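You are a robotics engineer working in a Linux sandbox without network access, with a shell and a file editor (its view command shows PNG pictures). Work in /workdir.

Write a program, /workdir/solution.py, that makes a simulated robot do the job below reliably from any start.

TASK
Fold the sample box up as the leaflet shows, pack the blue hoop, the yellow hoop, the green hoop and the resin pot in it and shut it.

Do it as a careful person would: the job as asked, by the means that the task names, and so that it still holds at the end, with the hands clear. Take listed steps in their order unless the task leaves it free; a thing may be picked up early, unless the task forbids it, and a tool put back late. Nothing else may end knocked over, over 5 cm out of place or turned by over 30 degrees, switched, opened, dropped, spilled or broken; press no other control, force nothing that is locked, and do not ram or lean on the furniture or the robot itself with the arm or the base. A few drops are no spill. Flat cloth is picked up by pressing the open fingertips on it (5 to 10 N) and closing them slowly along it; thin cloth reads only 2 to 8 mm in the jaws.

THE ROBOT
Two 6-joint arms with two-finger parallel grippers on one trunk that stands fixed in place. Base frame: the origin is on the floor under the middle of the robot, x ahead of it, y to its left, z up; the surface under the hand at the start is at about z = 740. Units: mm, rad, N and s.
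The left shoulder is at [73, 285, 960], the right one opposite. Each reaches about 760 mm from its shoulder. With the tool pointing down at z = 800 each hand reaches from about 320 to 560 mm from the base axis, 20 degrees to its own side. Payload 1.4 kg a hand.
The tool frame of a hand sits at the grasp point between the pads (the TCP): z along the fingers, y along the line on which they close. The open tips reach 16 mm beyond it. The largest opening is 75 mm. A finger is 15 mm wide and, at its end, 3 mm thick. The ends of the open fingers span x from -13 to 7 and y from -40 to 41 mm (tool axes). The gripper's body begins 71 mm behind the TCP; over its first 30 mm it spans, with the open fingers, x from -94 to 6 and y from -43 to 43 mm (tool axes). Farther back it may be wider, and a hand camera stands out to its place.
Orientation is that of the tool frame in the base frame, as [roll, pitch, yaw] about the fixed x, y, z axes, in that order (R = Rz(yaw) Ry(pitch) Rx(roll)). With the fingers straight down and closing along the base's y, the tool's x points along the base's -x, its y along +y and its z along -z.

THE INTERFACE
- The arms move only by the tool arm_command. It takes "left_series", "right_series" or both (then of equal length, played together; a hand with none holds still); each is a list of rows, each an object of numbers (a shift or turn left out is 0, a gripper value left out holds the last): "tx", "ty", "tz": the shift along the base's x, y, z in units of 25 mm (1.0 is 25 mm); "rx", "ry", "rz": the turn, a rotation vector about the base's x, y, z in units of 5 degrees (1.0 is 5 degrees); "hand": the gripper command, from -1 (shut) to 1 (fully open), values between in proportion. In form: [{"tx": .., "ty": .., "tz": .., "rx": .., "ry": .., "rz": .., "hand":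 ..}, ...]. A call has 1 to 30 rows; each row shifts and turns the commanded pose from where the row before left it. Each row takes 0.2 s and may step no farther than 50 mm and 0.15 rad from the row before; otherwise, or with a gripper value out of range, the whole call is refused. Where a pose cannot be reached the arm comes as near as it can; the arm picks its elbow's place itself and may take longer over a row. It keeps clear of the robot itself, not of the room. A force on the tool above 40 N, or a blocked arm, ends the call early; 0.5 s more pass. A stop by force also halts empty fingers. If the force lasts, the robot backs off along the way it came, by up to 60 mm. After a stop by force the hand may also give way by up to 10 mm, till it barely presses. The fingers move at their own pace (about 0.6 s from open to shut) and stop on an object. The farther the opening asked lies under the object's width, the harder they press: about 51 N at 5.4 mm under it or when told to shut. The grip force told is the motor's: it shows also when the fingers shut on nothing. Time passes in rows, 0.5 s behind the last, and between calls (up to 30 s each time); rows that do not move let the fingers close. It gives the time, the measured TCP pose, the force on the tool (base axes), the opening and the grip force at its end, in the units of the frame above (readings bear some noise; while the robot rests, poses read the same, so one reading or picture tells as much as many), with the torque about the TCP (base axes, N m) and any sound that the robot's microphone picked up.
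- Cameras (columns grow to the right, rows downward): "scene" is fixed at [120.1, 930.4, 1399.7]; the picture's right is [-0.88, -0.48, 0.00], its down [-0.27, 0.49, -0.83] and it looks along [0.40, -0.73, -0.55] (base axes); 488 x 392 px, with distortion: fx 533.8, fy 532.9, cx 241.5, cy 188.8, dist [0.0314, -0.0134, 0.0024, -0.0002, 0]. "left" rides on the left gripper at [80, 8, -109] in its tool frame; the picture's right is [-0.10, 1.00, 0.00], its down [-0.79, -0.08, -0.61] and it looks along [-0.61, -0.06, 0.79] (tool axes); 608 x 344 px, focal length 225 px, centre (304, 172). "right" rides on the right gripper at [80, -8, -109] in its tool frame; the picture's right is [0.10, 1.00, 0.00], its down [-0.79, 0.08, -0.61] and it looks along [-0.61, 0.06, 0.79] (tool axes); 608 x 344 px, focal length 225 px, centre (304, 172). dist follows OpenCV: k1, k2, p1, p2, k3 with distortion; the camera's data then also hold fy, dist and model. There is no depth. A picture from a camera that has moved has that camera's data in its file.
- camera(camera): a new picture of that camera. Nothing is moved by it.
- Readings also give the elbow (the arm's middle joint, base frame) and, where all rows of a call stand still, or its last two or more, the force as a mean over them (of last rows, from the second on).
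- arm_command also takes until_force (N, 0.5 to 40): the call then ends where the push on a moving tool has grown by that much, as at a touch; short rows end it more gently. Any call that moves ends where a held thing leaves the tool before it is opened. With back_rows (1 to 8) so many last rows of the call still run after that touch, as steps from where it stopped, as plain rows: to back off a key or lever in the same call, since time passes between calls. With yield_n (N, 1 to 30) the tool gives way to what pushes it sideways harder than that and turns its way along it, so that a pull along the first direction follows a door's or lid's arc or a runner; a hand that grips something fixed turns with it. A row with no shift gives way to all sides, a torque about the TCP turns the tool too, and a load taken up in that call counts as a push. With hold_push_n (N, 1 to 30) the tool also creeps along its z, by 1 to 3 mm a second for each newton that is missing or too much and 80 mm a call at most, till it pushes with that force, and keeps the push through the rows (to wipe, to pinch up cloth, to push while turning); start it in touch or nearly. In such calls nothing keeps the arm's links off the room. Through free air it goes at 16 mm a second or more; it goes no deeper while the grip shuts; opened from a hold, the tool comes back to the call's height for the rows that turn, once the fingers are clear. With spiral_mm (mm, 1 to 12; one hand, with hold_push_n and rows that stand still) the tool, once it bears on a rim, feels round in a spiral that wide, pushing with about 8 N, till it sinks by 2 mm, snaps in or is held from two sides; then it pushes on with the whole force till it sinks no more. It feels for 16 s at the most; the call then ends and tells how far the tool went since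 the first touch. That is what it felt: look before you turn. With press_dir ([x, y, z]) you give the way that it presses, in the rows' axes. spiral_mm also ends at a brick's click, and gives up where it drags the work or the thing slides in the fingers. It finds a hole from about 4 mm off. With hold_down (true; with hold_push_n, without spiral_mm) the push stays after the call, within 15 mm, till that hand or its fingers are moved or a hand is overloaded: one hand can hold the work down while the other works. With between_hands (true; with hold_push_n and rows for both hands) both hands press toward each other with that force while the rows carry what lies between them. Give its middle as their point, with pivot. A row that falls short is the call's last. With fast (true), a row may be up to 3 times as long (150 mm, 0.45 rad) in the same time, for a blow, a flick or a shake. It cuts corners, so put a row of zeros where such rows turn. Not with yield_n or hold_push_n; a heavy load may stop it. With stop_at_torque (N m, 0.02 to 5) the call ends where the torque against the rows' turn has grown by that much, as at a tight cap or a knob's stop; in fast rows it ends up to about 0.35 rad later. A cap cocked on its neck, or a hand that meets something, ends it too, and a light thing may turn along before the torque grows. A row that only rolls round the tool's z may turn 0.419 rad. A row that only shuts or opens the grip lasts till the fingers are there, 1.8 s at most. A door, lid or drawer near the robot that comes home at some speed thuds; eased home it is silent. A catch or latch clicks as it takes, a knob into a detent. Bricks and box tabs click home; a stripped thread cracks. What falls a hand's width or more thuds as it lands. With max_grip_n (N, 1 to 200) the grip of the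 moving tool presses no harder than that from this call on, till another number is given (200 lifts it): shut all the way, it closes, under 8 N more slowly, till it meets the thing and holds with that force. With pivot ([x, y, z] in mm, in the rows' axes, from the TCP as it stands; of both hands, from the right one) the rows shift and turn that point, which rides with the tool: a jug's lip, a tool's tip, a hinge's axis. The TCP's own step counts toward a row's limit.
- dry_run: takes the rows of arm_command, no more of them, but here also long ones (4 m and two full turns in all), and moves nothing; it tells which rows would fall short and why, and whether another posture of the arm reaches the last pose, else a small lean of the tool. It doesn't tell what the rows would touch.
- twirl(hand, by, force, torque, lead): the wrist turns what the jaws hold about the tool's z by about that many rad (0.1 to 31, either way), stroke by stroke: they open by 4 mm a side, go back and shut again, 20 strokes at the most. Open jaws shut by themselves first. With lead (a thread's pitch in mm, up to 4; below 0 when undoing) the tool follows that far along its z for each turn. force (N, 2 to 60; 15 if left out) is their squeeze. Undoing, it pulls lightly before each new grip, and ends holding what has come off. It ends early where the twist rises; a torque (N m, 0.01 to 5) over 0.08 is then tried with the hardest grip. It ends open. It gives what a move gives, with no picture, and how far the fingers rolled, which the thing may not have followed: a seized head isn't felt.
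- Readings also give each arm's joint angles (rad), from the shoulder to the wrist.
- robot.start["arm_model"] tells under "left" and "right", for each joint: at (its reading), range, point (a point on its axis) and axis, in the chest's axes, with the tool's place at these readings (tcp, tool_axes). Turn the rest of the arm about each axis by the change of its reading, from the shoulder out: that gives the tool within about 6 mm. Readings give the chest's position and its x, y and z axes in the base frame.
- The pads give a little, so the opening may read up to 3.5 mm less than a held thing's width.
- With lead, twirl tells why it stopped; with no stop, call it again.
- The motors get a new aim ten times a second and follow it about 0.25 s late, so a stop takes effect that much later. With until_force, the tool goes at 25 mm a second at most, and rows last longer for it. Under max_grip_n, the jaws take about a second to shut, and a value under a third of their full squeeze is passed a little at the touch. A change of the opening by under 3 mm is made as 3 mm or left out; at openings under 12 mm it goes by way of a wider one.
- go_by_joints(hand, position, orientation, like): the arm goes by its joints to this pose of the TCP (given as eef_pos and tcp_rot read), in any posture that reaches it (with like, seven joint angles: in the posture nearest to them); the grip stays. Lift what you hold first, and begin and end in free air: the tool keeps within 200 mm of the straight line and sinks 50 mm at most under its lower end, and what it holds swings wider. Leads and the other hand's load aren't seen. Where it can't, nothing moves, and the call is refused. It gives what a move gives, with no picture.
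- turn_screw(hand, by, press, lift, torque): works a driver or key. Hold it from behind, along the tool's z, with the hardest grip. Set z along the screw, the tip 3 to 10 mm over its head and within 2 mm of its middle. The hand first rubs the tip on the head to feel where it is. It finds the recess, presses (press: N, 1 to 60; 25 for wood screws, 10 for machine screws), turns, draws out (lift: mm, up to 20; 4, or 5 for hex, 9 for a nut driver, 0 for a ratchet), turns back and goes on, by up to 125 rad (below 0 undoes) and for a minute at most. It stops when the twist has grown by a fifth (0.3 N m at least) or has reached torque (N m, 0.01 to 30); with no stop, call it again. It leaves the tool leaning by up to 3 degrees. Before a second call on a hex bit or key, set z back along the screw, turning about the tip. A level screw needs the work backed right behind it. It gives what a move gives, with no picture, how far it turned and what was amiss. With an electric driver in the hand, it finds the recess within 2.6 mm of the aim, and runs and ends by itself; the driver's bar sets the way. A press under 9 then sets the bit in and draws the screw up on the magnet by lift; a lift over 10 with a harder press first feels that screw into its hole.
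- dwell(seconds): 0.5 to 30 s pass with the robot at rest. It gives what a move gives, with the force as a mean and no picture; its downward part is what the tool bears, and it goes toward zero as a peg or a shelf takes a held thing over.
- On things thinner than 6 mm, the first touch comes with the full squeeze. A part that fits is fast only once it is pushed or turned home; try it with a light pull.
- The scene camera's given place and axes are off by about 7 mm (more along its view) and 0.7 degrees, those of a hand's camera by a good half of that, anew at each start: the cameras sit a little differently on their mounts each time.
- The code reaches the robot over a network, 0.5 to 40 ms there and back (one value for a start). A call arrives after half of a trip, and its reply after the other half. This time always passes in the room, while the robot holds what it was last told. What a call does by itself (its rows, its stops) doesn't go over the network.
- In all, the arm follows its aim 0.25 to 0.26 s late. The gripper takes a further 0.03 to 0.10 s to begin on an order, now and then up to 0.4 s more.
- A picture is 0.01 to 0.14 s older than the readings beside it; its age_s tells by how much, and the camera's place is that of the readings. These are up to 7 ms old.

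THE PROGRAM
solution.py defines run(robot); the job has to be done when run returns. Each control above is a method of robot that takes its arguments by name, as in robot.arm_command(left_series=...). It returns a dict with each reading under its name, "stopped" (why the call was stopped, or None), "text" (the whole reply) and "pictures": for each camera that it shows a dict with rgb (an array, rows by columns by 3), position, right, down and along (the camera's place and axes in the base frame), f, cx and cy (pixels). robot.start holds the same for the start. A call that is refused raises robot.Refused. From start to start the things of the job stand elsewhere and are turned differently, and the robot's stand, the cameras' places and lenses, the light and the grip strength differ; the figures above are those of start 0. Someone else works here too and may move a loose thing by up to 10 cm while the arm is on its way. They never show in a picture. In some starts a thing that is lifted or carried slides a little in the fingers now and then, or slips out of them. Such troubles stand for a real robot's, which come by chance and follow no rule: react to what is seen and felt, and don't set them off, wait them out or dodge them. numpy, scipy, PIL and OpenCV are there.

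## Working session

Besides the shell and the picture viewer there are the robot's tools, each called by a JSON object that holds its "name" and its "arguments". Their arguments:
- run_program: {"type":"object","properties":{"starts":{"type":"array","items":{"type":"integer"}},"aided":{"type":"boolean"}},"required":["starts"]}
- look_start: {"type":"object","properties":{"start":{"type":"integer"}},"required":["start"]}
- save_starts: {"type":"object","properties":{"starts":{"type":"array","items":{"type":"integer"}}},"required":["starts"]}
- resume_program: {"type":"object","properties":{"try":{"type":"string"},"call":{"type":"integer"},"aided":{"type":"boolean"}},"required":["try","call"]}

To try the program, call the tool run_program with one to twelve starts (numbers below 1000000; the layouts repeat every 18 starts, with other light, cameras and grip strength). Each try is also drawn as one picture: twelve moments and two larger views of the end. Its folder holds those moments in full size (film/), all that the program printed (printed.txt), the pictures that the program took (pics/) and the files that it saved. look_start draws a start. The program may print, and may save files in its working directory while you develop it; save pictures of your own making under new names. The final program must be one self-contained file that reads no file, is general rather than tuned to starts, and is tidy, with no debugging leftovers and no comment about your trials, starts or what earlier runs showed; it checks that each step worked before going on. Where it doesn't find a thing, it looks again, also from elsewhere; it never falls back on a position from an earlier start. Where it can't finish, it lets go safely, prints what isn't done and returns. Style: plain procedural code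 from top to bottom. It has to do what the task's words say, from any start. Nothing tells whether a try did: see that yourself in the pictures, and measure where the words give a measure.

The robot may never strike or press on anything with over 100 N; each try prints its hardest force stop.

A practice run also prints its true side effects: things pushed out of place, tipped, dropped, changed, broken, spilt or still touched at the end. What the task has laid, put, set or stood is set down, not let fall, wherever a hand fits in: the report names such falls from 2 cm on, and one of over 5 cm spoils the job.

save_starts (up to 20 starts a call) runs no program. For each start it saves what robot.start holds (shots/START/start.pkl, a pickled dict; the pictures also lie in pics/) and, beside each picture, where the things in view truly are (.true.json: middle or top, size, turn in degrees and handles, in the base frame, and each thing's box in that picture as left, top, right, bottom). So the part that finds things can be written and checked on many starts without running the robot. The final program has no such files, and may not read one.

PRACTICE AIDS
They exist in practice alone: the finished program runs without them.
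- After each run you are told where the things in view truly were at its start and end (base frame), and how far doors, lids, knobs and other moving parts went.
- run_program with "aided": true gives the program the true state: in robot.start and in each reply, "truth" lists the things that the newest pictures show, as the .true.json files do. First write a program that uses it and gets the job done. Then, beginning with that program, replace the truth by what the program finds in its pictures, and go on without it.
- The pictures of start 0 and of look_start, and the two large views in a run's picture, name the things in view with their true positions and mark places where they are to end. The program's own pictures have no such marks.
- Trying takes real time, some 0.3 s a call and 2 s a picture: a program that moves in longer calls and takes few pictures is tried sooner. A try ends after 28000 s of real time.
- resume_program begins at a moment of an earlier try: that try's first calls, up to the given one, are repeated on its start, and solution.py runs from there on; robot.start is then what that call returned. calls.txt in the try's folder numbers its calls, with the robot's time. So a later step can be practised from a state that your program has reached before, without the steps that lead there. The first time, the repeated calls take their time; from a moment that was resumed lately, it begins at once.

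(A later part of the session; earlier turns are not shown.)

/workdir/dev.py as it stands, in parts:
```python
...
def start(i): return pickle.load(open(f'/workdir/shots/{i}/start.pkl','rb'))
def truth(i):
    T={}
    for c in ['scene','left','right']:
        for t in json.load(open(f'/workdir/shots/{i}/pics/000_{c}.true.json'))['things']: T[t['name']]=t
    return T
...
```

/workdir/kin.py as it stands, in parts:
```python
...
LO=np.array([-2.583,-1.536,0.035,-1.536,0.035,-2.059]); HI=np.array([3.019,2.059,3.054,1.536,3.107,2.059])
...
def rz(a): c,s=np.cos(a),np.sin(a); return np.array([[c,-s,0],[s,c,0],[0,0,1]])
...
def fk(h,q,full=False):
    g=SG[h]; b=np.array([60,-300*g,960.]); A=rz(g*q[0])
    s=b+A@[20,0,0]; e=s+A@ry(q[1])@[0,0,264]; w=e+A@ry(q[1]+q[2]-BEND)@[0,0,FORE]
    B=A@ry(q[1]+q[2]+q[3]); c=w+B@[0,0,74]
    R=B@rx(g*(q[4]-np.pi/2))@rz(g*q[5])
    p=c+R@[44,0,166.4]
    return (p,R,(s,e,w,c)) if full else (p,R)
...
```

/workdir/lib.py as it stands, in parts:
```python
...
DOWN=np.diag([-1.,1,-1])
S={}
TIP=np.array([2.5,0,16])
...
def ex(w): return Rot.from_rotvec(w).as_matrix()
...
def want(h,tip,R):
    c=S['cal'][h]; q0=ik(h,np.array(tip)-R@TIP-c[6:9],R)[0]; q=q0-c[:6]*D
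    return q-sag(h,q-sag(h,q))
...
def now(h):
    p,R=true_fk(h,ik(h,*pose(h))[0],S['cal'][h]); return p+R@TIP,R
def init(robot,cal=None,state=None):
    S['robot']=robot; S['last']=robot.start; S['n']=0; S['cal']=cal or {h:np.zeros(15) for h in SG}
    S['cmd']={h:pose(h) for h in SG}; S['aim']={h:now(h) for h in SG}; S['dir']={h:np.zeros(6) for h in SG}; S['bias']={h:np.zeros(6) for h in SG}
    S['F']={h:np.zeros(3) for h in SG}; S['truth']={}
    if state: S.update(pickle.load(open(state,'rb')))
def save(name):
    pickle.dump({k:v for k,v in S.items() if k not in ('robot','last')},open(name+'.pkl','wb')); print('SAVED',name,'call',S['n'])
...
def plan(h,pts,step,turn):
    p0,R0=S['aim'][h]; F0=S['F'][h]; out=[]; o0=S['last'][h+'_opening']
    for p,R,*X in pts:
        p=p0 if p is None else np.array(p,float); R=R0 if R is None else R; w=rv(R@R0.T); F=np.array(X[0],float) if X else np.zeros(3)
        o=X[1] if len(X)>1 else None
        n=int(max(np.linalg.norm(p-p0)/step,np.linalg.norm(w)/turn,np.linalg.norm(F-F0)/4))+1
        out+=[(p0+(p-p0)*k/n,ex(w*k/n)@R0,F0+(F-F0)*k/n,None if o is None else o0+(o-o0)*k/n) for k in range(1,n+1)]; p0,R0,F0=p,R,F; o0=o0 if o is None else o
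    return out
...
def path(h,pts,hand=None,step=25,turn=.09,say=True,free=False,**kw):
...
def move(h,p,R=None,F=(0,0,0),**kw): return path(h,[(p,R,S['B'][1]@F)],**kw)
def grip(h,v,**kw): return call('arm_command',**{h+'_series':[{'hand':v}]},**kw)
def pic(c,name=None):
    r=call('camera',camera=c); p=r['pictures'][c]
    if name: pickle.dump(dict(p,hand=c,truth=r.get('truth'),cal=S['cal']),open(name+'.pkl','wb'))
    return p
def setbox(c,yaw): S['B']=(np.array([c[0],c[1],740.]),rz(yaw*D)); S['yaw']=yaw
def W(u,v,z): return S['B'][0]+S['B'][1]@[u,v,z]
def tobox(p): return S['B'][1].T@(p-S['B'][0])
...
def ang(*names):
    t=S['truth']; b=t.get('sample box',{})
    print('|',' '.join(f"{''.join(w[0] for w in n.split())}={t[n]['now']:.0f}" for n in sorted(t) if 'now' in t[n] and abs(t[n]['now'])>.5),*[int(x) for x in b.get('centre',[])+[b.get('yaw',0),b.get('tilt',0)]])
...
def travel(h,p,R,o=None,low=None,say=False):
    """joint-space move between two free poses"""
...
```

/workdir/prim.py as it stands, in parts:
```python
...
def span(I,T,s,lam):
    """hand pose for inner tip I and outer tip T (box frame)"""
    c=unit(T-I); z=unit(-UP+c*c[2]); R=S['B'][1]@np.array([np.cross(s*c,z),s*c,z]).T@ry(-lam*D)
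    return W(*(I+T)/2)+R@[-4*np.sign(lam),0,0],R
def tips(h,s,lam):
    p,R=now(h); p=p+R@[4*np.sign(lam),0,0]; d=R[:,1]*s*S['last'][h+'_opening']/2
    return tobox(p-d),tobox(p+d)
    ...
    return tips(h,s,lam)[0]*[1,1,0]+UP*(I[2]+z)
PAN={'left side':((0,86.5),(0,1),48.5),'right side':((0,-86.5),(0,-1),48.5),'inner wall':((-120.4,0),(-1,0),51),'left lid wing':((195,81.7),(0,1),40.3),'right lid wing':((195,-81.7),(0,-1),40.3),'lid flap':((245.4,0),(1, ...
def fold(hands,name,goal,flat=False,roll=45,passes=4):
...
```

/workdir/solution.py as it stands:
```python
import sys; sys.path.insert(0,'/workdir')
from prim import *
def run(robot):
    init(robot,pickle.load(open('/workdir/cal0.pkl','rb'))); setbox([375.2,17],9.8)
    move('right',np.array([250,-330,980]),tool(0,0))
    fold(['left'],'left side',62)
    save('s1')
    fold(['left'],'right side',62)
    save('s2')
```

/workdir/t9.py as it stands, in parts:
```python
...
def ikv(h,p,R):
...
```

```bash
cd /workdir && cat runs/016_start0/printed.txt | cut -c1-220; python3 -c "
from dev import *
for i in range(18):
    T=truth(i); b=T['sample box']; d=T['sample board']
    print(i,b['centre'][:2],b['yaw']+90,'board',d['centre'][:2],d['yaw'],[n for n in T if not n.startswith('sample') and 'hoop' not in n and 'pot' not in n])
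T={}
for i in range(18): T.update(truth(i))
for n in T:
    if 'handles' in T[n]: print(n)
"; cat t8.py
```

```text
31 l aim [  3.8 152.5  14.4] err [ 2.6 -2.3  5. ] F [0.2 0.8 0.5]  | ls=30 376 10 741 -80 0
32 l aim [  3.8 122.5  10.4] err [-0.2 -0.5  1.4] F [-0.4  0.7  1.1]  | ls=36 376 10 741 -80 0
33 l aim [ 3.8 89.5 36.4] err [ 3.6  4.7 -2.5] F [0.4 4.2 0.3]  | ls=86 376 10 741 -80 0
SAVED s4 call 33
34 l aim [ 3.8 77.7 35. ] err [ 2.2 -2.5  1.1] F [0.2 3.5 0.6]  | ls=115 376 10 741 -80 0
35 l aim [  3.8 114.8  22.7] err [ 1.  -1.4  1.5] F [-0.1 -0.9  1.3]  | ls=58 376 10 741 -80 0
37 l aim [ 3.8 67.1 29.7] err [ 1.8 -0.9  0.2] F [-0.1  3.9  1.7]  | ls=131 376 10 741 -80 0
38 l aim [  3.8 114.8  22.7] err [ 1.2 -0.7  1.9] F [-0.7 -0.5  0.8]  | ls=67 376 10 741 -80 0
40 l aim [ 3.8 59.  21.1] err [0.5 2.8 0.3] F [-3.8 15.  14.8]  | lbe=-17 lfe=-18 ls=144 376 10 741 -80 0
41 l aim [  3.8 114.8  22.7] err [ 1.1 -0.5  1.4] F [0.  0.1 1.1]  | lbe=-8 lfe=-8 ls=76 376 10 741 -80 0
43 l aim [ 3.8 54.3 10.2] err [0.9 1.3 2.4] F [-3.5 15.6 18.4]  | lbe=-74 lfe=-74 ls=160 378 8 741 -80 0
44 l aim [  3.8 114.8  22.7] err [ 0.8 -0.4  1.3] F [-1.2 -0.7  1.6]  | lbe=-37 lfe=-37 ls=86 378 9 741 -80 0
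46 l aim [ 3.8 53.4  1.4] err [ 3.4 -1.8 13.3] F [-1.3  5.7  6.4] stopped in row 6 (right hand): the force on the tool passed its limit at 40 | fw=1 lbe=-75 lfe=-75 ls=159 381 4 741 -80 0
47 l aim [  3.8 112.9  25. ] err [-3.7  1.6 -4.9] F [0.6 0.7 0.5]  | fw=1 lbe=-40 lfe=-40 ls=91 382 3 741 -80 0
49 l aim [ 3.8 87.5 82.4] err [ 0.5  0.1 -1.9] F [ 1.  -1.7 -0.8]  | fw=1 lbe=-40 lfe=-40 ls=92 387 -3 741 -81 0
0 [375.0, 17.0] 10.0 board [381.0, -246.0] 169.0 []
from dev import *
from kin import rz
ims=[]
for i in range(18):
    t=truth(i)['sample box']; s=start(i); c=np.array(t['centre'][:2]+[0]); B=rz(np.radians(t['yaw']+90))
    p=s['pictures']['scene']
    q=dict(p,position=B.T@(np.array(p['position'])-c),right=B.T@p['right'],down=B.T@p['down'],along=B.T@p['along'])
    im=topview(q,-300,420,-400,500,3)[:,:,::-1].copy()
    for u in range(-300,420,100): cv2.line(im,(0,round((420-u)/3)),(300,round((420-u)/3)),(0,0,255) if u==0 else (255,150,0))
    for v in range(-400,500,100): cv2.line(im,(round((500-v)/3),0),(round((500-v)/3),240),(0,0,255) if v==0 else (255,150,0))
    cv2.putText(im,f"{i} {c[0]:.0f},{c[1]:.0f} {t['yaw']+90:.0f}",(5,232),0,.55,(0,255,255),2); ims.append(im)
cv2.imwrite('v/a.png',np.vstack([np.hstack((ims+[ims[0]*0]*2)[r:r+5]) for r in range(0,20,5)]))Traceback (most recent call last):
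  File "<string>", line 4, in <module>
    T=truth(i); b=T['sample box']; d=T['sample board']
                                     ~^^^^^^^^^^^^^^^^
KeyError: 'sample board'
```

```bash
cd /workdir && python3 -c "
from dev import *
for i in range(18):
    T=truth(i); b=T['sample box']; d=[T[n] for n in T if 'board' in n or 'tray' in n or 'mat' in n]
    print(i,b['centre'][:2],b['yaw']+90,[(x['name'],x['centre'][:2],x['yaw']) for x in d],[(n[:6],T[n]['centre'][:2]) for n in T if 'hoop' in n or 'pot' in n][:4] if not d else '',[n for n in T if not n.startswith('sample') and 'hoop' not in n and 'pot' not in n])
"; python3 t8.py
```

```text
0 [375.0, 17.0] 10.0 [('sample board', [381.0, -246.0], 169.0)]  []
1 [420.0, 187.0] -6.0 [] [('blue h', [488.0, -95.0]), ('yellow', [455.0, -168.0]), ('green ', [564.0, -130.0]), ('resin ', [531.0, -202.0])] []
2 [311.0, 146.0] -2.0 [('sample board', [272.0, -108.0], -1.0)]  []
3 [456.0, 174.0] 13.0 [('sample board', [477.0, -133.0], -64.0)]  []
4 [332.0, 39.0] -5.0 [('sample board', [398.0, -266.0], 150.0)]  []
5 [360.0, 105.0] -37.0 [('sample board', [393.0, -204.0], -128.0)]  []
6 [258.0, 192.0] 4.0 [] [('blue h', [388.0, -141.0]), ('yellow', [381.0, -62.0]), ('green ', [304.0, -148.0]), ('resin ', [297.0, -69.0])] []
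7 [411.0, 194.0] 15.0 [('sample board', [423.0, -158.0], -172.0)]  []
8 [473.0, 239.0] 0.0 [] [('blue h', [511.0, -202.0]), ('yellow', [587.0, -178.0]), ('green ', [486.0, -122.0]), ('resin ', [562.0, -98.0])] []
9 [417.0, 118.0] -6.0 [] [('blue h', [447.0, -202.0]), ('yellow', [526.0, -185.0]), ('green ', [430.0, -120.0]), ('resin ', [508.0, -103.0])] []
10 [343.0, 108.0] -3.0 [('sample board', [340.0, -183.0], 99.0)]  []
11 [323.0, 63.0] 14.0 [('sample board', [292.0, -243.0], -160.0)]  []
12 [316.0, 181.0] 13.0 [('sample board', [327.0, -152.0], 30.0)]  []
13 [451.0, 137.0] 7.0 [('sample board', [397.0, -114.0], -68.0)]  []
14 [459.0, 78.0] -2.0 [('sample board', [393.0, -197.0], -43.0)]  []
15 [352.0, 97.0] 7.0 [('sample board', [337.0, -176.0], -142.0)]  []
16 [495.0, 138.0] 9.0 [] [('blue h', [473.0, -126.0]), ('yellow', [438.0, -198.0]), ('green ', [548.0, -163.0]), ('resin ', [513.0, -235.0])] []
17 [396.0, 63.0] 12.0 [('sample board', [400.0, -258.0], -38.0)]  []
```

View /workdir/v/a.png

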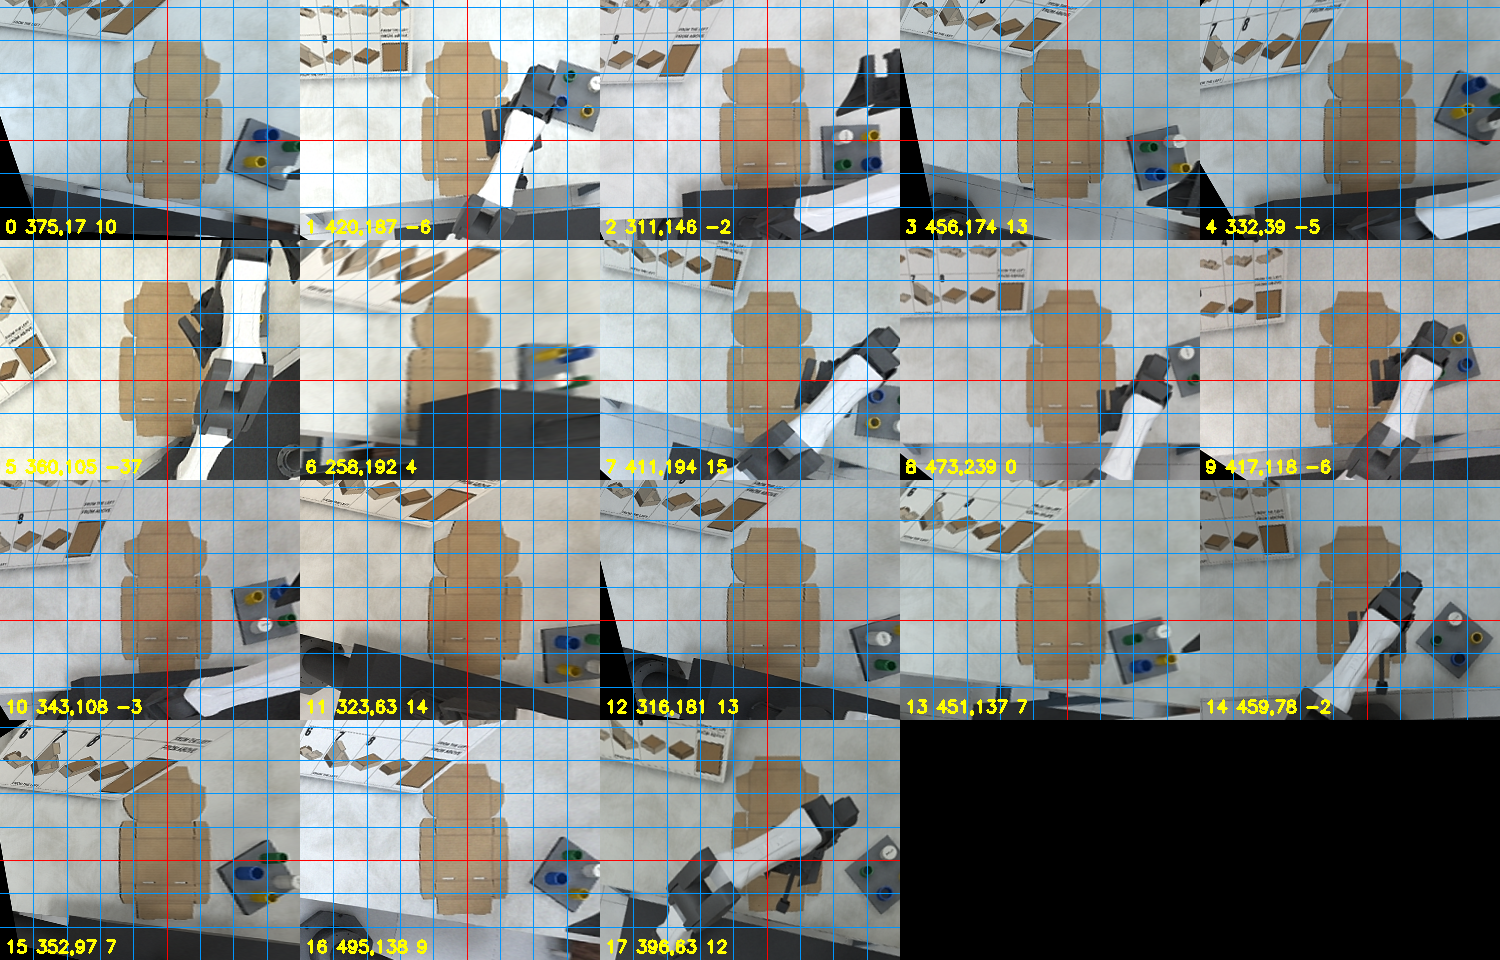

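```bash
cd /workdir && ls runs/016_start0/film runs/017_start0/film; cat runs/016_start0/solution.py; python3 -c "
import cv2,glob
for f in sorted(glob.glob('runs/016_start0/film/*'))[:20]: print(f,cv2.imread(f).shape)" | tail -3
```

```text
runs/016_start0/film:
00_40s.png
01_48s.png
02_54s.png
03_59s.png
04_64s.png
05_70s.png
06_70s.png
07_77s.png
08_82s.png
09_88s.png
10_96s.png
11_101s.png

runs/017_start0/film:
00_0s.png
01_6s.png
02_14s.png
03_26s.png
04_32s.png
05_39s.png
06_45s.png
07_52s.png
08_58s.png
09_68s.png
10_74s.png
11_74s.png
import sys; sys.path.insert(0,'/workdir')
from prim import *
def run(robot):
    init(robot,state='/workdir/runs/015_start0/s3.pkl'); setbox([376.2,10],9.8)
    h,s,lam='left',1,20; O,e,L=W(0,86.5,1.4),S['B'][1]@[0,1,0],48.5
    def at(x,z,t=-45,y=0):
        R=frame(e,s,t,lam); return O+e*x+UP*z+R@[-4*np.sign(lam),s*y,0],R
    path(h,[at(70,30,0),at(65,12)],free=True)
    path(h,[at(35,8)],free=True)
    def arc(a,r=34): return at(r*np.cos(a*D)+2*np.sin(a*D),r*np.sin(a*D)-2*np.cos(a*D))
    path(h,[arc(b) for b in range(30,91,10)],step=4)
    save('s4')
    for a in (110,130,150,170,185):
        path(h,[(*arc(b),6*(-e*np.sin(b*D)+UP*np.cos(b*D))) for b in (a-20,a-10,a)],step=4)
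        path(h,[arc(b) for b in range(a,39,-10)],step=10)
        path(h,[arc(b) for b in range(50,a,10)],step=6,say=False)
    path(h,[at(0,80)])
runs/016_start0/film/09_88s.png (400, 640, 3)
runs/016_start0/film/10_96s.png (400, 640, 3)
runs/016_start0/film/11_101s.png (400, 640, 3)
```

View /workdir/runs/016_start0/film.png

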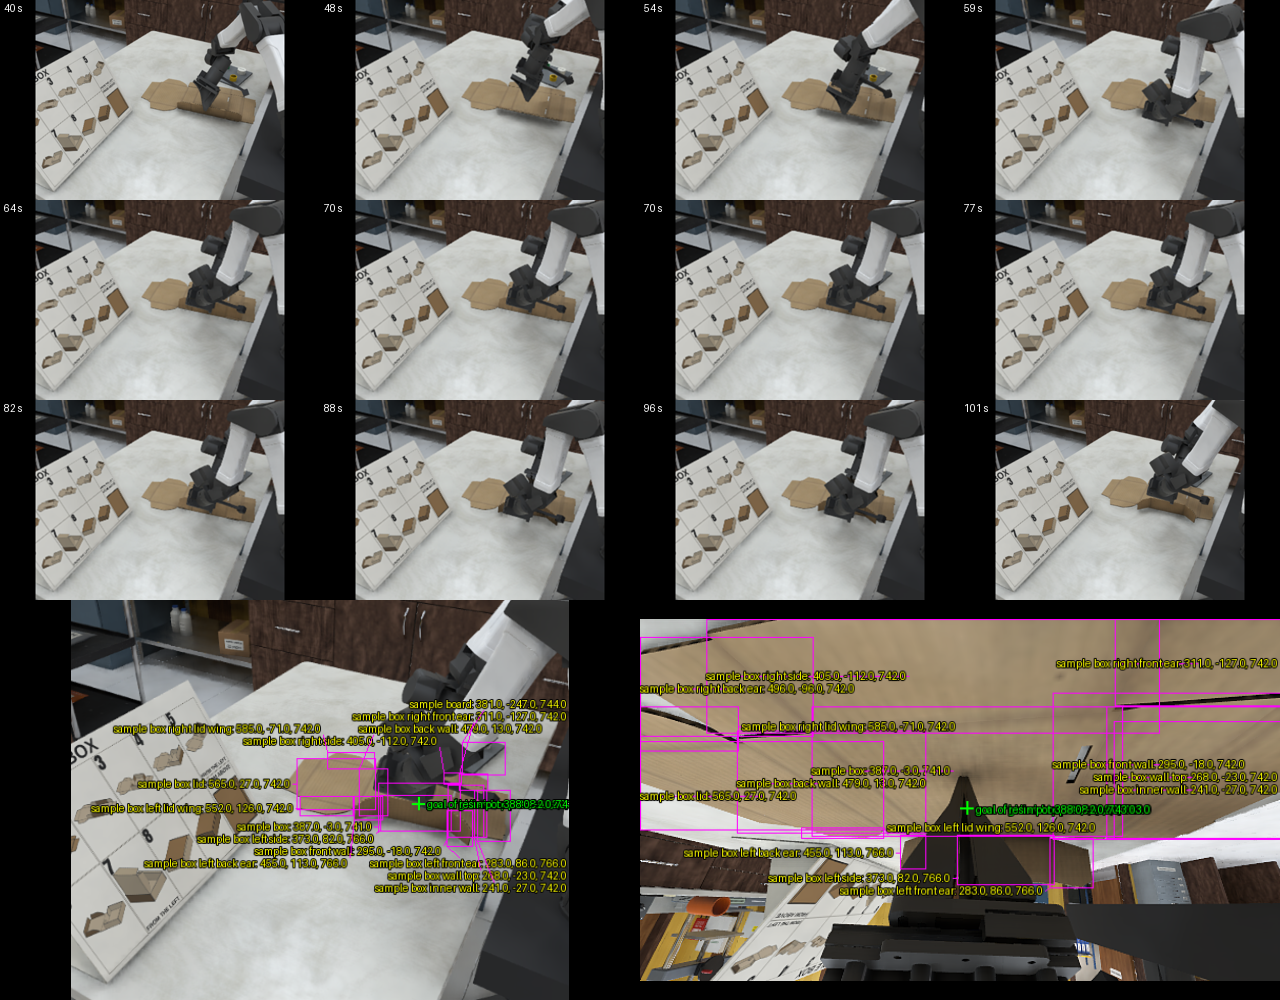

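```bash
cd /workdir
cat > prim2.py <<'E'
from lib import *
from t9 import ikv
from scipy.spatial import cKDTree
UP=np.array([0,0,1.]); OTHER={'left':'right','right':'left'}
def unit(v): v=np.array(v,float); return v/np.linalg.norm(v)
def setopen(h,o,**kw): return grip(h,o/37.5-1,**kw)
def locate():
    b=S['truth']['sample box']; setbox(b['centre'],b['yaw']+90)
def angle(n): return S['truth'][n]['now']
def look(h):
    pic(h); locate(); ang()
def V(d): return S['B'][1]@np.array(d,float)
def grid():
    out=[]
    for t in range(0,61,5):
        for az in np.linspace(0,360,max(1,int(np.sin(t*D)*72)),endpoint=False):
            L=ex(np.array([np.sin(az*D),-np.cos(az*D),0])*t*D)
            out+=[L@rz(r*D)@DOWN for r in range(0,360,10)]
    return np.array(out)
GRID=grid()
CORN=np.array([[-4.5,-2,0],[-4.5,2,0],[4,-2,0],[4,2,0]])
def support(R,n): return (CORN@R.T@n).max()
def shape(o):
    P=[]
    for s in (8,18,30,44,58,72,87):
        t=1+.1*s
        P+=[(x,g*(o/2+t),16-s,t) for g in (1,-1) for x in np.linspace(6.5-t,-2-.95*s+t,2+s//22)]
    P+=[(x,y,-88,18) for x in (-78,-44,-10) for y in (-36,0,36)]+[(-44,0,z,36) for z in (-120,-166)]+[(80,0,-109,26),(50,0,-115,12),(22,0,-118,12)]
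    P=np.array(P,float); P[:,:3]-=TIP; return P
def spheres(h,p,R,o=0):
    P=shape(o); s,e,w,c=fk(h,want(h,p,R),True)[2]
    arm=[np.r_[a+(b-a)*k+S['cal'][h][6:9],38] for a,b,n in ((c,w,2),(w,e,6),(e,s,5)) for k in np.arange(1,n+1)/n]
    return np.vstack([np.c_[p+P[:,:3]@R.T,P[:,3]],arm])
def gap(A,B): return (np.linalg.norm(A[:,None,:3]-B[None,:,:3],axis=2)-A[:,None,3]-B[None,:,3]).min() if len(B) else 99
def pick(h,pts,cost,avoid=(),o=0,need=.15,room=15,say=True):
    """pts in box frame; cost takes box-frame rotations"""
    B=S['B'][1]; c=S['cal'][h]; Rs=B@GRID; pts=[W(*p) for p in pts]; sc=cost(GRID)
    k=np.argsort(sc)[:6000]; Rs,sc=Rs[k],sc[k]
    q=np.array([ikv(h,p-c[6:9]-Rs@TIP,Rs)[0] for p in pts])-c[:6]*D
    m=np.minimum(np.minimum(q-LO,HI-q).min(-1),(q[...,2]-BEND)/2-.1).min(0)
    sc=sc+300*np.maximum(0,need-m)+1000*(m<0); best=(1e9,)
    avoid=np.vstack([np.zeros((0,4)),*avoid])
    for i in np.argsort(sc)[:400]:
        if sc[i]>best[0]: break
        A=np.vstack([spheres(h,p,Rs[i],o) for p in pts]); g=gap(A,avoid)
        far=A[:,3]>9; g=min(g,(A[far,2]-A[far,3]).min()-740,np.hypot(np.maximum(0,A[far,0]-135),np.maximum(0,abs(A[far,2]-878)-28)).__sub__(A[far,3])[A[far,2]<960].min(initial=99))
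        best=min(best,(sc[i]+2*max(0,room-g),i,g))
    s,i,g=best; Rb=B.T@Rs[i]
    if say: print(f'pick {h[0]} cost {s:.0f} m {m[i]:.2f} gap {g:.0f} z',np.degrees(np.arcsin(Rb[:2,2])),'cam',round(np.degrees(np.arctan2(Rb[1,0],Rb[0,0]))))
    return Rs[i]
def deg(x): return np.degrees(np.arcsin(np.clip(x,-1,1)))
STIFF=unit([46,0,182])
def body(h): return spheres(h,*S['aim'][h],S['last'][h+'_opening'])
def goto(h,P,R,o=0,z=75):
    p=S['aim'][h][0]; q=W(P[0],P[1],z)
    if p[2]<q[2]-10: move(h,np.r_[p[:2],q[2]],say=False)
    travel(h,q,R,o)
def touch(h,P,R):
    P=np.array(P,float)+UP*support(R,-UP)
    move(h,W(*P+UP*8),R,free=True,say=False,step=15)
    move(h,W(*P-UP*6),R,until_force=3,step=3,say=False)
    return tobox(now(h)[0])-P
def hold(h,P,avoid=(),N=20):
    P=np.r_[P,2.8]; R=pick(h,[P,P+UP*75],lambda G:np.degrees(np.arccos(-(G@STIFF)[:,2]))*.5,avoid,need=.2,room=30)
    goto(h,P,R); d=touch(h,P,R); move(h,now(h)[0],R,F=(0,0,-N))
def letgo(h,z=75):
    p,R=now(h); move(h,np.r_[p[:2],S['aim'][h][0][2]+5],R,say=False,step=5); move(h,np.r_[p[:2],740+z],say=False)
PAN={'left side':((0,86.5),(0,1),48.5),'right side':((0,-86.5),(0,-1),48.5),'left lid wing':((195,81.7),(0,1),40.3),'right lid wing':((195,-81.7),(0,-1),40.3),'lid flap':((245.4,0),(1,0),38.8)}
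def panel(name):
    O,e,L=PAN[name]; O=np.r_[O,1.4]; e=np.r_[e,0.]
    return O,e,L,lambda t:e*np.cos(t*D)+UP*np.sin(t*D)
def foldpose(h,name,avoid=(),alpha=5):
    O,e,L,ray=panel(name); a=np.cross(e,UP); pts=[O+L*ray(0),O+L*ray(60),O+32*ray(136)]
    R=pick(h,pts+[pts[0]+UP*75],lambda G:abs(deg(-(G@STIFF)@e)-alpha)+.3*abs(deg((G@STIFF)@a))+.7*abs(deg(G[:,:,0]@np.cross(G[:,:,2],a).T if 0 else (G[:,:,1]@a))),avoid)
    return R,[spheres(h,W(*p),R) for p in pts]
def sweep(h,name,R,goal,H=4.5,r=32):
    O,e,L,ray=panel(name); n=V(-e); k=support(R,n); low=support(R,-UP)
    goto(h,O+(L+k+5)*e,R); look(h)
    d=touch(h,(O+(L+k+5)*e)*[1,1,0],R); print('touch',d); dz=UP*d[2]
    def edge(t): return W(*(O+L*ray(t)+k*e+UP*(low-1.4-min(t/10,4))+dz))
    path(h,[(edge(0),R,n*H)],step=2)
    path(h,[(edge(t),R,n*H) for t in (2,5,9,14,20)],step=3)
    path(h,[(edge(t),R,n*H) for t in (30,40,50,60)],step=4)
    def face(t):
        m=ray(t+90); return W(*(O+r*ray(t)-m*(1.4+support(R,V(m)))+dz)),R,V(m)*(1.5+t/45)
    path(h,[face(t) for t in np.arange(goal,89,-11)[::-1]],step=4)
    path(h,[(face(t)[0]+UP*3,R,0*UP) for t in (110,85)]+[(W(*(O+35*e+UP*40)),R,0*UP),(W(*(O+35*e+UP*75)),R,0*UP)],step=8)
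E
cat > solution.py <<'E'
import sys; sys.path.insert(0,'/workdir')
from prim2 import *
def run(robot):
    init(robot,pickle.load(open('/workdir/cal0.pkl','rb'))); setbox([375.2,17],9.8)
    for h,g in (('left',1),('right',-1)):
        o=OTHER[h]; name=h+' side'
        R,swept=foldpose(h,name)
        goto(h,(0,g*150),R,z=100)
        hold(o,(0,-g*35),swept)
        sweep(h,name,R,136); look(h)
        letgo(o); save(h)
E
python3 - <<'E'
from prim2 import *
from dev import start
import time
class Rb: pass
r=Rb(); r.start=start(0); init(r,pickle.load(open('/workdir/cal0.pkl','rb')))
print(len(GRID))
for c,y in (([375,17],10),([390,140],-10)):
  setbox(c,y)
  for h,g in (('left',1),('right',-1)):
    t=time.time(); R,sw=foldpose(h,h+' side'); P=np.r_[0,-g*35,2.8]
    pick(OTHER[h],[P,P+UP*75],lambda G:np.degrees(np.arccos(-(G@STIFF)[:,2]))*.5,sw,need=.2,room=30); print(time.time()-t)
E
```

```text
15768
pick l cost 1 m 0.74 gap 76 z [14.1 -5.1] cam -179
pick r cost 15 m 0.61 gap 26 z [14.1  5.1] cam 149
0.5710799694061279
pick r cost 1 m 0.63 gap 76 z [14.1  5.1] cam 179
pick l cost 15 m 0.71 gap 26 z [14.1 -5.1] cam -149
0.5777430534362793
pick l cost 1 m 0.72 gap 76 z [14.1 -5.1] cam -179
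pick r cost 8 m 0.44 gap 32 z [20.  14.4] cam 177
0.2840385437011719
pick r cost 1 m 0.37 gap 76 z [14.1  5.1] cam 179
pick l cost 15 m 0.75 gap 26 z [14.1 -5.1] cam -149
0.5609133243560791
```

{"name": "run_program", "arguments": {"starts": [0], "aided": true}}

```text
start 0: the program ran to its end; ended at 62 s after 35 calls; force stops 0; side effects: none; picture: runs/019_start0/film.png
truly, at the start (base frame, mm): sample box middle [375.0, 17.0, 741.0], turned -80.0 degrees; blue hoop middle [428.0, -212.0, 758.0], turned 169.0 degrees; sample box inside top [377.0, 17.0, 743.0], turned -80.0 degrees; yellow hoop middle [350.0, -197.0, 758.0], turned 169.0 degrees; green hoop middle [413.0, -295.0, 758.0], turned 169.0 degrees; resin pot middle [334.0, -280.0, 759.0], turned 169.0 degrees; sample box front wall middle [283.0, 1.0, 741.0], turned to -0.0 degrees (shut 90.0, open 0.0); sample box wall top middle [256.0, -3.0, 741.0], turned to -0.0 degrees (shut 90.0, open 0.0); sample box inner wall middle [230.0, -8.0, 741.0], turned to -0.0 degrees (shut 90.0, open 0.0); sample box left front ear middle [263.0, 110.0, 741.0], turned to -0.0 degrees (shut 90.0, open 0.0); sample box right front ear middle [300.0, -108.0, 741.0], turned to -0.0 degrees (shut 90.0, open 0.0); sample board middle [381.0, -246.0, 744.0], turned 169.0 degrees; sample box left side middle [357.0, 126.0, 741.0], turned to 0.0 degrees (shut 90.0, open 0.0); sample box right side middle [394.0, -92.0, 741.0], turned to 0.0 degrees (shut 90.0, open 0.0); sample box back wall middle [467.0, 33.0, 741.0], turned to -0.0 degrees (shut 90.0, open 0.0); sample box left back ear middle [448.0, 141.0, 741.0], turned to 0.0 degrees (shut 90.0, open 0.0)
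truly, at the end (base frame, mm): sample box middle [376.0, 17.0, 742.0], turned -80.0 degrees; blue hoop middle [428.0, -212.0, 758.0], turned 169.0 degrees; sample box inside top [377.0, 17.0, 743.0], turned -80.0 degrees; yellow hoop middle [350.0, -197.0, 758.0], turned 169.0 degrees; green hoop middle [413.0, -295.0, 758.0], turned 169.0 degrees; resin pot middle [334.0, -280.0, 759.0], turned 169.0 degrees; sample box right side middle [394.0, -92.0, 742.0], turned to 0.8 degrees (shut 90.0, open 0.0); sample box right back ear middle [486.0, -76.0, 742.0], turned to 0.0 degrees (shut 90.0, open 0.0); sample box back wall middle [468.0, 33.0, 741.0], turned to -0.0 degrees (shut 90.0, open 0.0); sample box right front ear middle [301.0, -108.0, 742.0], turned to 0.0 degrees (shut 90.0, open 0.0); sample box left side middle [357.0, 126.0, 742.0], turned to 1.3 degrees (shut 90.0, open 0.0); sample box front wall middle [284.0, 1.0, 742.0], turned to 0.0 degrees (shut 90.0, open 0.0); sample box left back ear middle [448.0, 141.0, 742.0], turned to 0.0 degrees (shut 90.0, open 0.0); sample board middle [381.0, -246.0, 744.0], turned 169.0 degrees; sample box wall top middle [257.0, -3.0, 742.0], turned to -0.0 degrees (shut 90.0, open 0.0); sample box left front ear middle [263.0, 110.0, 742.0], turned to 0.0 degrees (shut 90.0, open 0.0)
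truly, parts that move: sample box front wall turns from 90 (shut) to 0 (open) degrees: -0 at the start, -0 to -0 on the way, 0 at the end; sample box wall top turns from 90 (shut) to 0 (open) degrees: -0 at the start, -0 to -0 on the way, -0 at the end; sample box inner wall turns from 90 (shut) to 0 (open) degrees: -0 at the start, -0 to -0 on the way, -0 at the end; sample box left front ear turns from 90 (shut) to 0 (open) degrees: -0 at the start, -0 to -0 on the way, 0 at the end; sample box right front ear turns from 90 (shut) to 0 (open) degrees: -0 at the start, -0 to -0 on the way, 0 at the end; sample box left side turns from 90 (shut) to 0 (open) degrees: 0 at the start, 0 to 1.3 on the way, 1.3 at the end; sample box right side turns from 90 (shut) to 0 (open) degrees: 0 at the start, 0 to 0.8 on the way, 0.8 at the end; sample box back wall turns from 90 (shut) to 0 (open) degrees: -0 at the start, -0 to -0 on the way, -0 at the end
pick l cost 1 m 0.74 gap 76 z [14.1 -5.1] cam -179
pick r cost 15 m 0.61 gap 26 z [14.1  5.1] cam 149
5 r aim [  0.8 -35.2   4. ] err [-4.  -1.9 -5.1] F [-2.2 -3.7 26.6] o 0.0 34.7  |  375 17 741 -80 0
|  375 17 741 -80 0
touch [ 1.1 -1.1 -0.4]
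10 l aim [  0.  137.    0.7] err [ 1.2 -0.7  0.8] F [-0.5  5.2  3. ] o 0.0 37.0  |  375 17 741 -80 0
11 l aim [ -0.  134.1  15.3] err [  6.8 -13.6   3.5] F [ 0.3  0.1 -1.6] o 0.0 37.2  | ls=1 375 17 741 -80 0
12 l aim [  0.  112.8  38.7] err [  6.3 -15.8   4.2] F [ 0.2 -0.1 -0.3] o 0.0 36.7  | ls=1 375 17 741 -80 0
13 l aim [ 0.  65.8 25.6] err [ 1.7 -8.3 -0.1] F [-1.1  1.6  0.6] o 0.0 36.8  | ls=1 375 17 741 -80 0
14 l aim [ -0.  121.5  76.4] err [ 0.9 -1.  -0.6] F [ 0.4 -0.7 -2.1] o 0.0 37.0  | ls=1 375 17 741 -80 0
| ls=1 375 17 741 -80 0
SAVED left call 17
pick r cost 1 m 0.63 gap 76 z [14.1  5.1] cam 179
pick l cost 15 m 0.71 gap 26 z [14.1 -5.1] cam -149
23 l aim [ 1.9 34.8  3.9] err [-4.3  4.1 -4.9] F [-1.2  3.6 25.4] o 0.0 36.6  | ls=1 375 17 741 -80 0
| ls=1 375 17 741 -80 0
touch [ 0.8  0.8 -0.8]
28 r aim [  -0.  -137.     0.4] err [2.6 2.6 0.9] F [-1.8 -3.4  1.1] o 0.0 35.2  | ls=1 375 17 741 -80 0
29 r aim [   0.  -134.1   14.9] err [3.  9.2 1.3] F [ 0.2  0.4 -2. ] o 0.0 34.9  | ls=1 rs=1 375 17 741 -80 0
30 r aim [  -0.  -112.8   38.4] err [ 2.4 12.2  1.9] F [ 0.1  0.3 -1.3] o 0.0 35.6  | ls=1 rs=1 375 17 741 -80 0
31 r aim [ -0.  -65.8  25.3] err [ 1.2  6.8 -1.6] F [-1.2  0.1  1.8] o 0.0 36.0  | ls=1 rs=1 375 17 741 -80 0
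32 r aim [   0.  -121.5   76.4] err [ 2.2 -1.2 -1. ] F [-1.   0.3 -0.8] o 0.0 35.1  | ls=1 rs=1 375 17 741 -80 0
| ls=1 rs=1 375 17 741 -80 0
SAVED right call 35
```

```bash
cd /workdir && cat > solution.py <<'E'
import sys; sys.path.insert(0,'/workdir')
from prim2 import *
def run(robot):
    init(robot,pickle.load(open('/workdir/cal0.pkl','rb'))); setbox([375.2,17],9.8)
    h='left'; name='left side'
    R,swept=foldpose(h,name)
    goto(h,(0,150),R,z=100)
    hold('right',(0,-35),swept); save('held')
    O,e,L,ray=panel(name); n=V(-e)
    for o,tilt,lean,H in ((40,8,14,4.5),(40,8,14,2.5),(40,8,14,8),(40,20,14,4.5),(40,8,0,4.5),(40,8,30,4.5),(0,20,14,4.5),(0,35,14,4.5),(0,20,0,4.5)):
        R=S['B'][1]@rx(-tilt*D)@ry(-lean*D)@DOWN
        off=-R[:,1]*np.sign(R[:,1]@V(e))*(o/2+2 if o else 0)
        C=CORN*[1,.5,1]+[0,1,0]*np.array(np.sign(R[:,1]@V(e))) if o else CORN
        C=CORN@R.T
        if o: off=-R[:,1]*np.sign(R[:,1]@V(e))*(o/2+1); C=(CORN*[1,.5,1])@R.T
        k=(C@n).max(); low=(-C[:,2]).max()
        def edge(t,x=0,z=0): return W(*(O+L*ray(t)+(k+x)*e+UP*(low-1.4+z)))+off
        move(h,edge(0,5,15),R,hand=o/37.5-1,free=True,say=False); move(h,edge(0,5,7),R,free=True,say=False)
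        move(h,edge(0,5,-6),R,until_force=3,step=3,say=False); dz=(now(h)[0]-edge(0,5))[2]
        out=[]
        for ts in ((0,),(2,),(4,),(8,),(14,),(7,1)):
            r=path(h,[(edge(t,0,dz),R,n*H) for t in ts],step=2,say=False); out.append((angle(name),*tobox(now(h)[0]-edge(ts[-1],0,dz)+W(0,0,0))[1:].round(1)))
        print(o,tilt,lean,H,'dz',dz.round(1),*[f'{a:.1f}({y:.0f},{z:.1f})' for a,y,z in out])
        path(h,[(edge(0,10,4),R,0*UP),(edge(0,10,15),R,0*UP)],say=False)
E
```

```text
(no output)
```

{"name": "run_program", "arguments": {"starts": [0], "aided": true}}

```text
start 0: the program ran to its end; ended at 109 s after 95 calls; force stops 0; side effects: sample box is still touched; picture: runs/020_start0/film.png
truly, at the start (base frame, mm): sample box middle [375.0, 17.0, 741.0], turned -80.0 degrees; blue hoop middle [428.0, -212.0, 758.0], turned 169.0 degrees; sample box inside top [377.0, 17.0, 743.0], turned -80.0 degrees; yellow hoop middle [350.0, -197.0, 758.0], turned 169.0 degrees; green hoop middle [413.0, -295.0, 758.0], turned 169.0 degrees; resin pot middle [334.0, -280.0, 759.0], turned 169.0 degrees; sample box front wall middle [283.0, 1.0, 741.0], turned to -0.0 degrees (shut 90.0, open 0.0); sample box wall top middle [256.0, -3.0, 741.0], turned to -0.0 degrees (shut 90.0, open 0.0); sample box inner wall middle [230.0, -8.0, 741.0], turned to -0.0 degrees (shut 90.0, open 0.0); sample box left front ear middle [263.0, 110.0, 741.0], turned to -0.0 degrees (shut 90.0, open 0.0); sample box right front ear middle [300.0, -108.0, 741.0], turned to -0.0 degrees (shut 90.0, open 0.0); sample board middle [381.0, -246.0, 744.0], turned 169.0 degrees; sample box left side middle [357.0, 126.0, 741.0], turned to 0.0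 degrees (shut 90.0, open 0.0); sample box right side middle [394.0, -92.0, 741.0], turned to 0.0 degrees (shut 90.0, open 0.0); sample box back wall middle [467.0, 33.0, 741.0], turned to -0.0 degrees (shut 90.0, open 0.0); sample box left back ear middle [448.0, 141.0, 741.0], turned to 0.0 degrees (shut 90.0, open 0.0)
truly, at the end (base frame, mm): sample box middle [381.0, -2.0, 742.0], turned -80.0 degrees; blue hoop middle [428.0, -212.0, 758.0], turned 169.0 degrees; sample box inside top [383.0, -2.0, 743.0], turned -80.0 degrees; yellow hoop middle [350.0, -197.0, 758.0], turned 169.0 degrees; green hoop middle [413.0, -295.0, 758.0], turned 169.0 degrees; resin pot middle [334.0, -280.0, 759.0], turned 169.0 degrees; sample box left side middle [362.0, 107.0, 742.0], turned to 0.0 degrees (shut 90.0, open 0.0); sample box right side middle [400.0, -111.0, 742.0], turned to 0.2 degrees (shut 90.0, open 0.0); sample box front wall middle [289.0, -18.0, 742.0], turned to 0.0 degrees (shut 90.0, open 0.0); sample box back wall middle [473.0, 14.0, 741.0], turned to -0.0 degrees (shut 90.0, open 0.0); sample box left back ear middle [453.0, 123.0, 742.0], turned to 0.0 degrees (shut 90.0, open 0.0); sample box left front ear middle [269.0, 90.0, 742.0], turned to 0.0 degrees (shut 90.0, open 0.0); sample box wall top middle [262.0, -23.0, 742.0], turned to -0.0 degrees (shut 90.0, open 0.0); sample box right front ear middle [307.0, -127.0, 742.0], turned to 0.0 degrees (shut 90.0, open 0.0); sample box right back ear middle [492.0, -95.0, 742.0], turned to 0.0 degrees (shut 90.0, open 0.0); sample box inner wall middle [236.0, -28.0, 742.0], turned to -0.0 degrees (shut 90.0, open 0.0)
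truly, parts that move: sample box front wall turns from 90 (shut) to 0 (open) degrees: -0 at the start, -0 to -0 on the way, 0 at the end; sample box wall top turns from 90 (shut) to 0 (open) degrees: -0 at the start, -0 to -0 on the way, -0 at the end; sample box inner wall turns from 90 (shut) to 0 (open) degrees: -0 at the start, -0 to -0 on the way, -0 at the end; sample box left front ear turns from 90 (shut) to 0 (open) degrees: -0 at the start, -0 to -0 on the way, 0 at the end; sample box right front ear turns from 90 (shut) to 0 (open) degrees: -0 at the start, -0 to -0 on the way, 0 at the end; sample box left side turns from 90 (shut) to 0 (open) degrees: 0 at the start, 0 to 6.3 on the way, 0 at the end; sample box right side turns from 90 (shut) to 0 (open) degrees: 0 at the start, 0 to 0.2 on the way, 0.2 at the end; sample box back wall turns from 90 (shut) to 0 (open) degrees: -0 at the start, -0 to -0 on the way, -0 at the end
pick l cost 1 m 0.74 gap 76 z [14.1 -5.1] cam -179
pick r cost 15 m 0.61 gap 26 z [14.1  5.1] cam 149
5 r aim [  0.3 -35.9   3.8] err [-4.  -1.7 -4.6] F [-2.9 -2.2 26.8] o 0.0 35.6  |  375 17 741 -80 0
SAVED held call 5
40 8 14 4.5 dz -0.1 -0.0(-1,0.6) 1.3(-2,0.2) 2.5(-2,0.1) 6.3(-2,-0.2) 0.0(-12,3.7) 0.0(-15,4.2)
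40 8 14 2.5 dz 0.4 -0.0(-1,0.4) 0.9(-1,-0.1) 2.1(-1,-0.2) 1.3(-5,1.8) 1.3(-5,1.7) -0.0(-6,1.6)
40 8 14 8 dz -0.3 0.8(-7,2.5) 2.1(-11,2.6) 3.8(-14,3.9) 0.1(-23,7.7) 0.1(-26,9.2) 0.1(-27,8.5)
40 20 14 4.5 dz 0.3 0.1(-8,3.8) 0.1(-11,4.3) 0.1(-11,4.8) 0.1(-11,5.4) 0.1(-11,5.1) 0.1(-12,5.6)
40 8 0 4.5 dz -0.3 0.1(-13,2.8) 0.0(-14,1.7) 0.0(-16,3.0) 0.0(-16,3.5) 0.0(-16,3.3) -0.0(-16,3.5)
40 8 30 4.5 dz -0.2 0.1(-16,2.8) 0.0(-20,4.5) 0.0(-21,5.2) 0.0(-21,6.0) 0.0(-21,6.1) 0.0(-21,6.0)
0 20 14 4.5 dz -0.6 0.0(1,0.0) 0.0(-8,3.5) 0.0(-10,4.8) 0.0(-11,4.7) 0.0(-11,5.2) 0.0(-12,5.3)
0 35 14 4.5 dz -0.9 0.0(-7,4.8) 0.0(-8,5.5) 0.0(-8,5.8) 0.0(-9,5.8) 0.0(-9,5.6) 0.0(-8,5.6)
0 20 0 4.5 dz -0.3 0.0(-11,4.1) 0.0(-13,3.5) 0.0(-13,5.6) 0.0(-12,4.7) 0.0(-12,4.2) 0.0(-13,5.0)
```

```bash
cd /workdir && cat > solution.py <<'E'
import sys; sys.path.insert(0,'/workdir')
from prim2 import *
from prim import span,tips
def run(robot):
    init(robot,state='/workdir/runs/020_start0/held.pkl')
    h='left'; name='left side'; s=1
    O=np.array([0,86.5,2.8]); e=np.array([0,1.,0]); L=48.5; X=19
    def ray(t): return e*np.cos(t*D)+UP*np.sin(t*D)
    for G,lam,t0,N in ((10,14,-2.5,15),(5,14,-2.5,15),(20,14,-2.5,25),(10,0,-2.5,15),(10,30,-2.5,15),(10,14,-4,15),(10,14,-1,15),(10,-10,-2.5,15)):
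        I=O-X*e; T=I+74*ray(t0); F=np.array([0,0,-N])
        move(h,*span(I+UP*15,T+UP*15,s,lam),hand=74/37.5-1,free=True,say=False); pic(h); locate()
        move(h,*span(I+UP*7,T+UP*7,s,lam),free=True,say=False)
        move(h,*span(I-UP*6,T-UP*6,s,lam),until_force=3,step=3,say=False); z=tips(h,s,lam)[0][2]-I[2]; I=I+UP*z
        path(h,[(*span(I,I+74*ray(t0),s,lam),F)],say=False)
        path(h,[(*span(I,I+67*ray(t0),s,lam),F)],say=False,hand=50/37.5-1,max_grip_n=G); r=setopen(h,50,max_grip_n=G); o=r[h+'_opening']; out=[]
        for t in (0,2,4,7,10):
            r=path(h,[(*span(I,I+o*ray(t),s,lam),F)],step=2,say=False); a,b=tips(h,s,lam)
            out.append(f"{angle(name):.1f}({b[2]-z:.1f},{r[h+'_opening']:.1f})")
        print(G,lam,t0,N,f'z {z:.1f} o {o:.1f}',*out,S['truth']['sample box']['centre'][:2])
        path(h,[(*span(I,I+o*ray(t0),s,lam),F)],step=3,say=False); setopen(h,74)
        path(h,[(*span(I+UP*5,I+UP*5+74*ray(t0),s,lam),0*F)],step=3,say=False)
E
```

```text
(no output)
```

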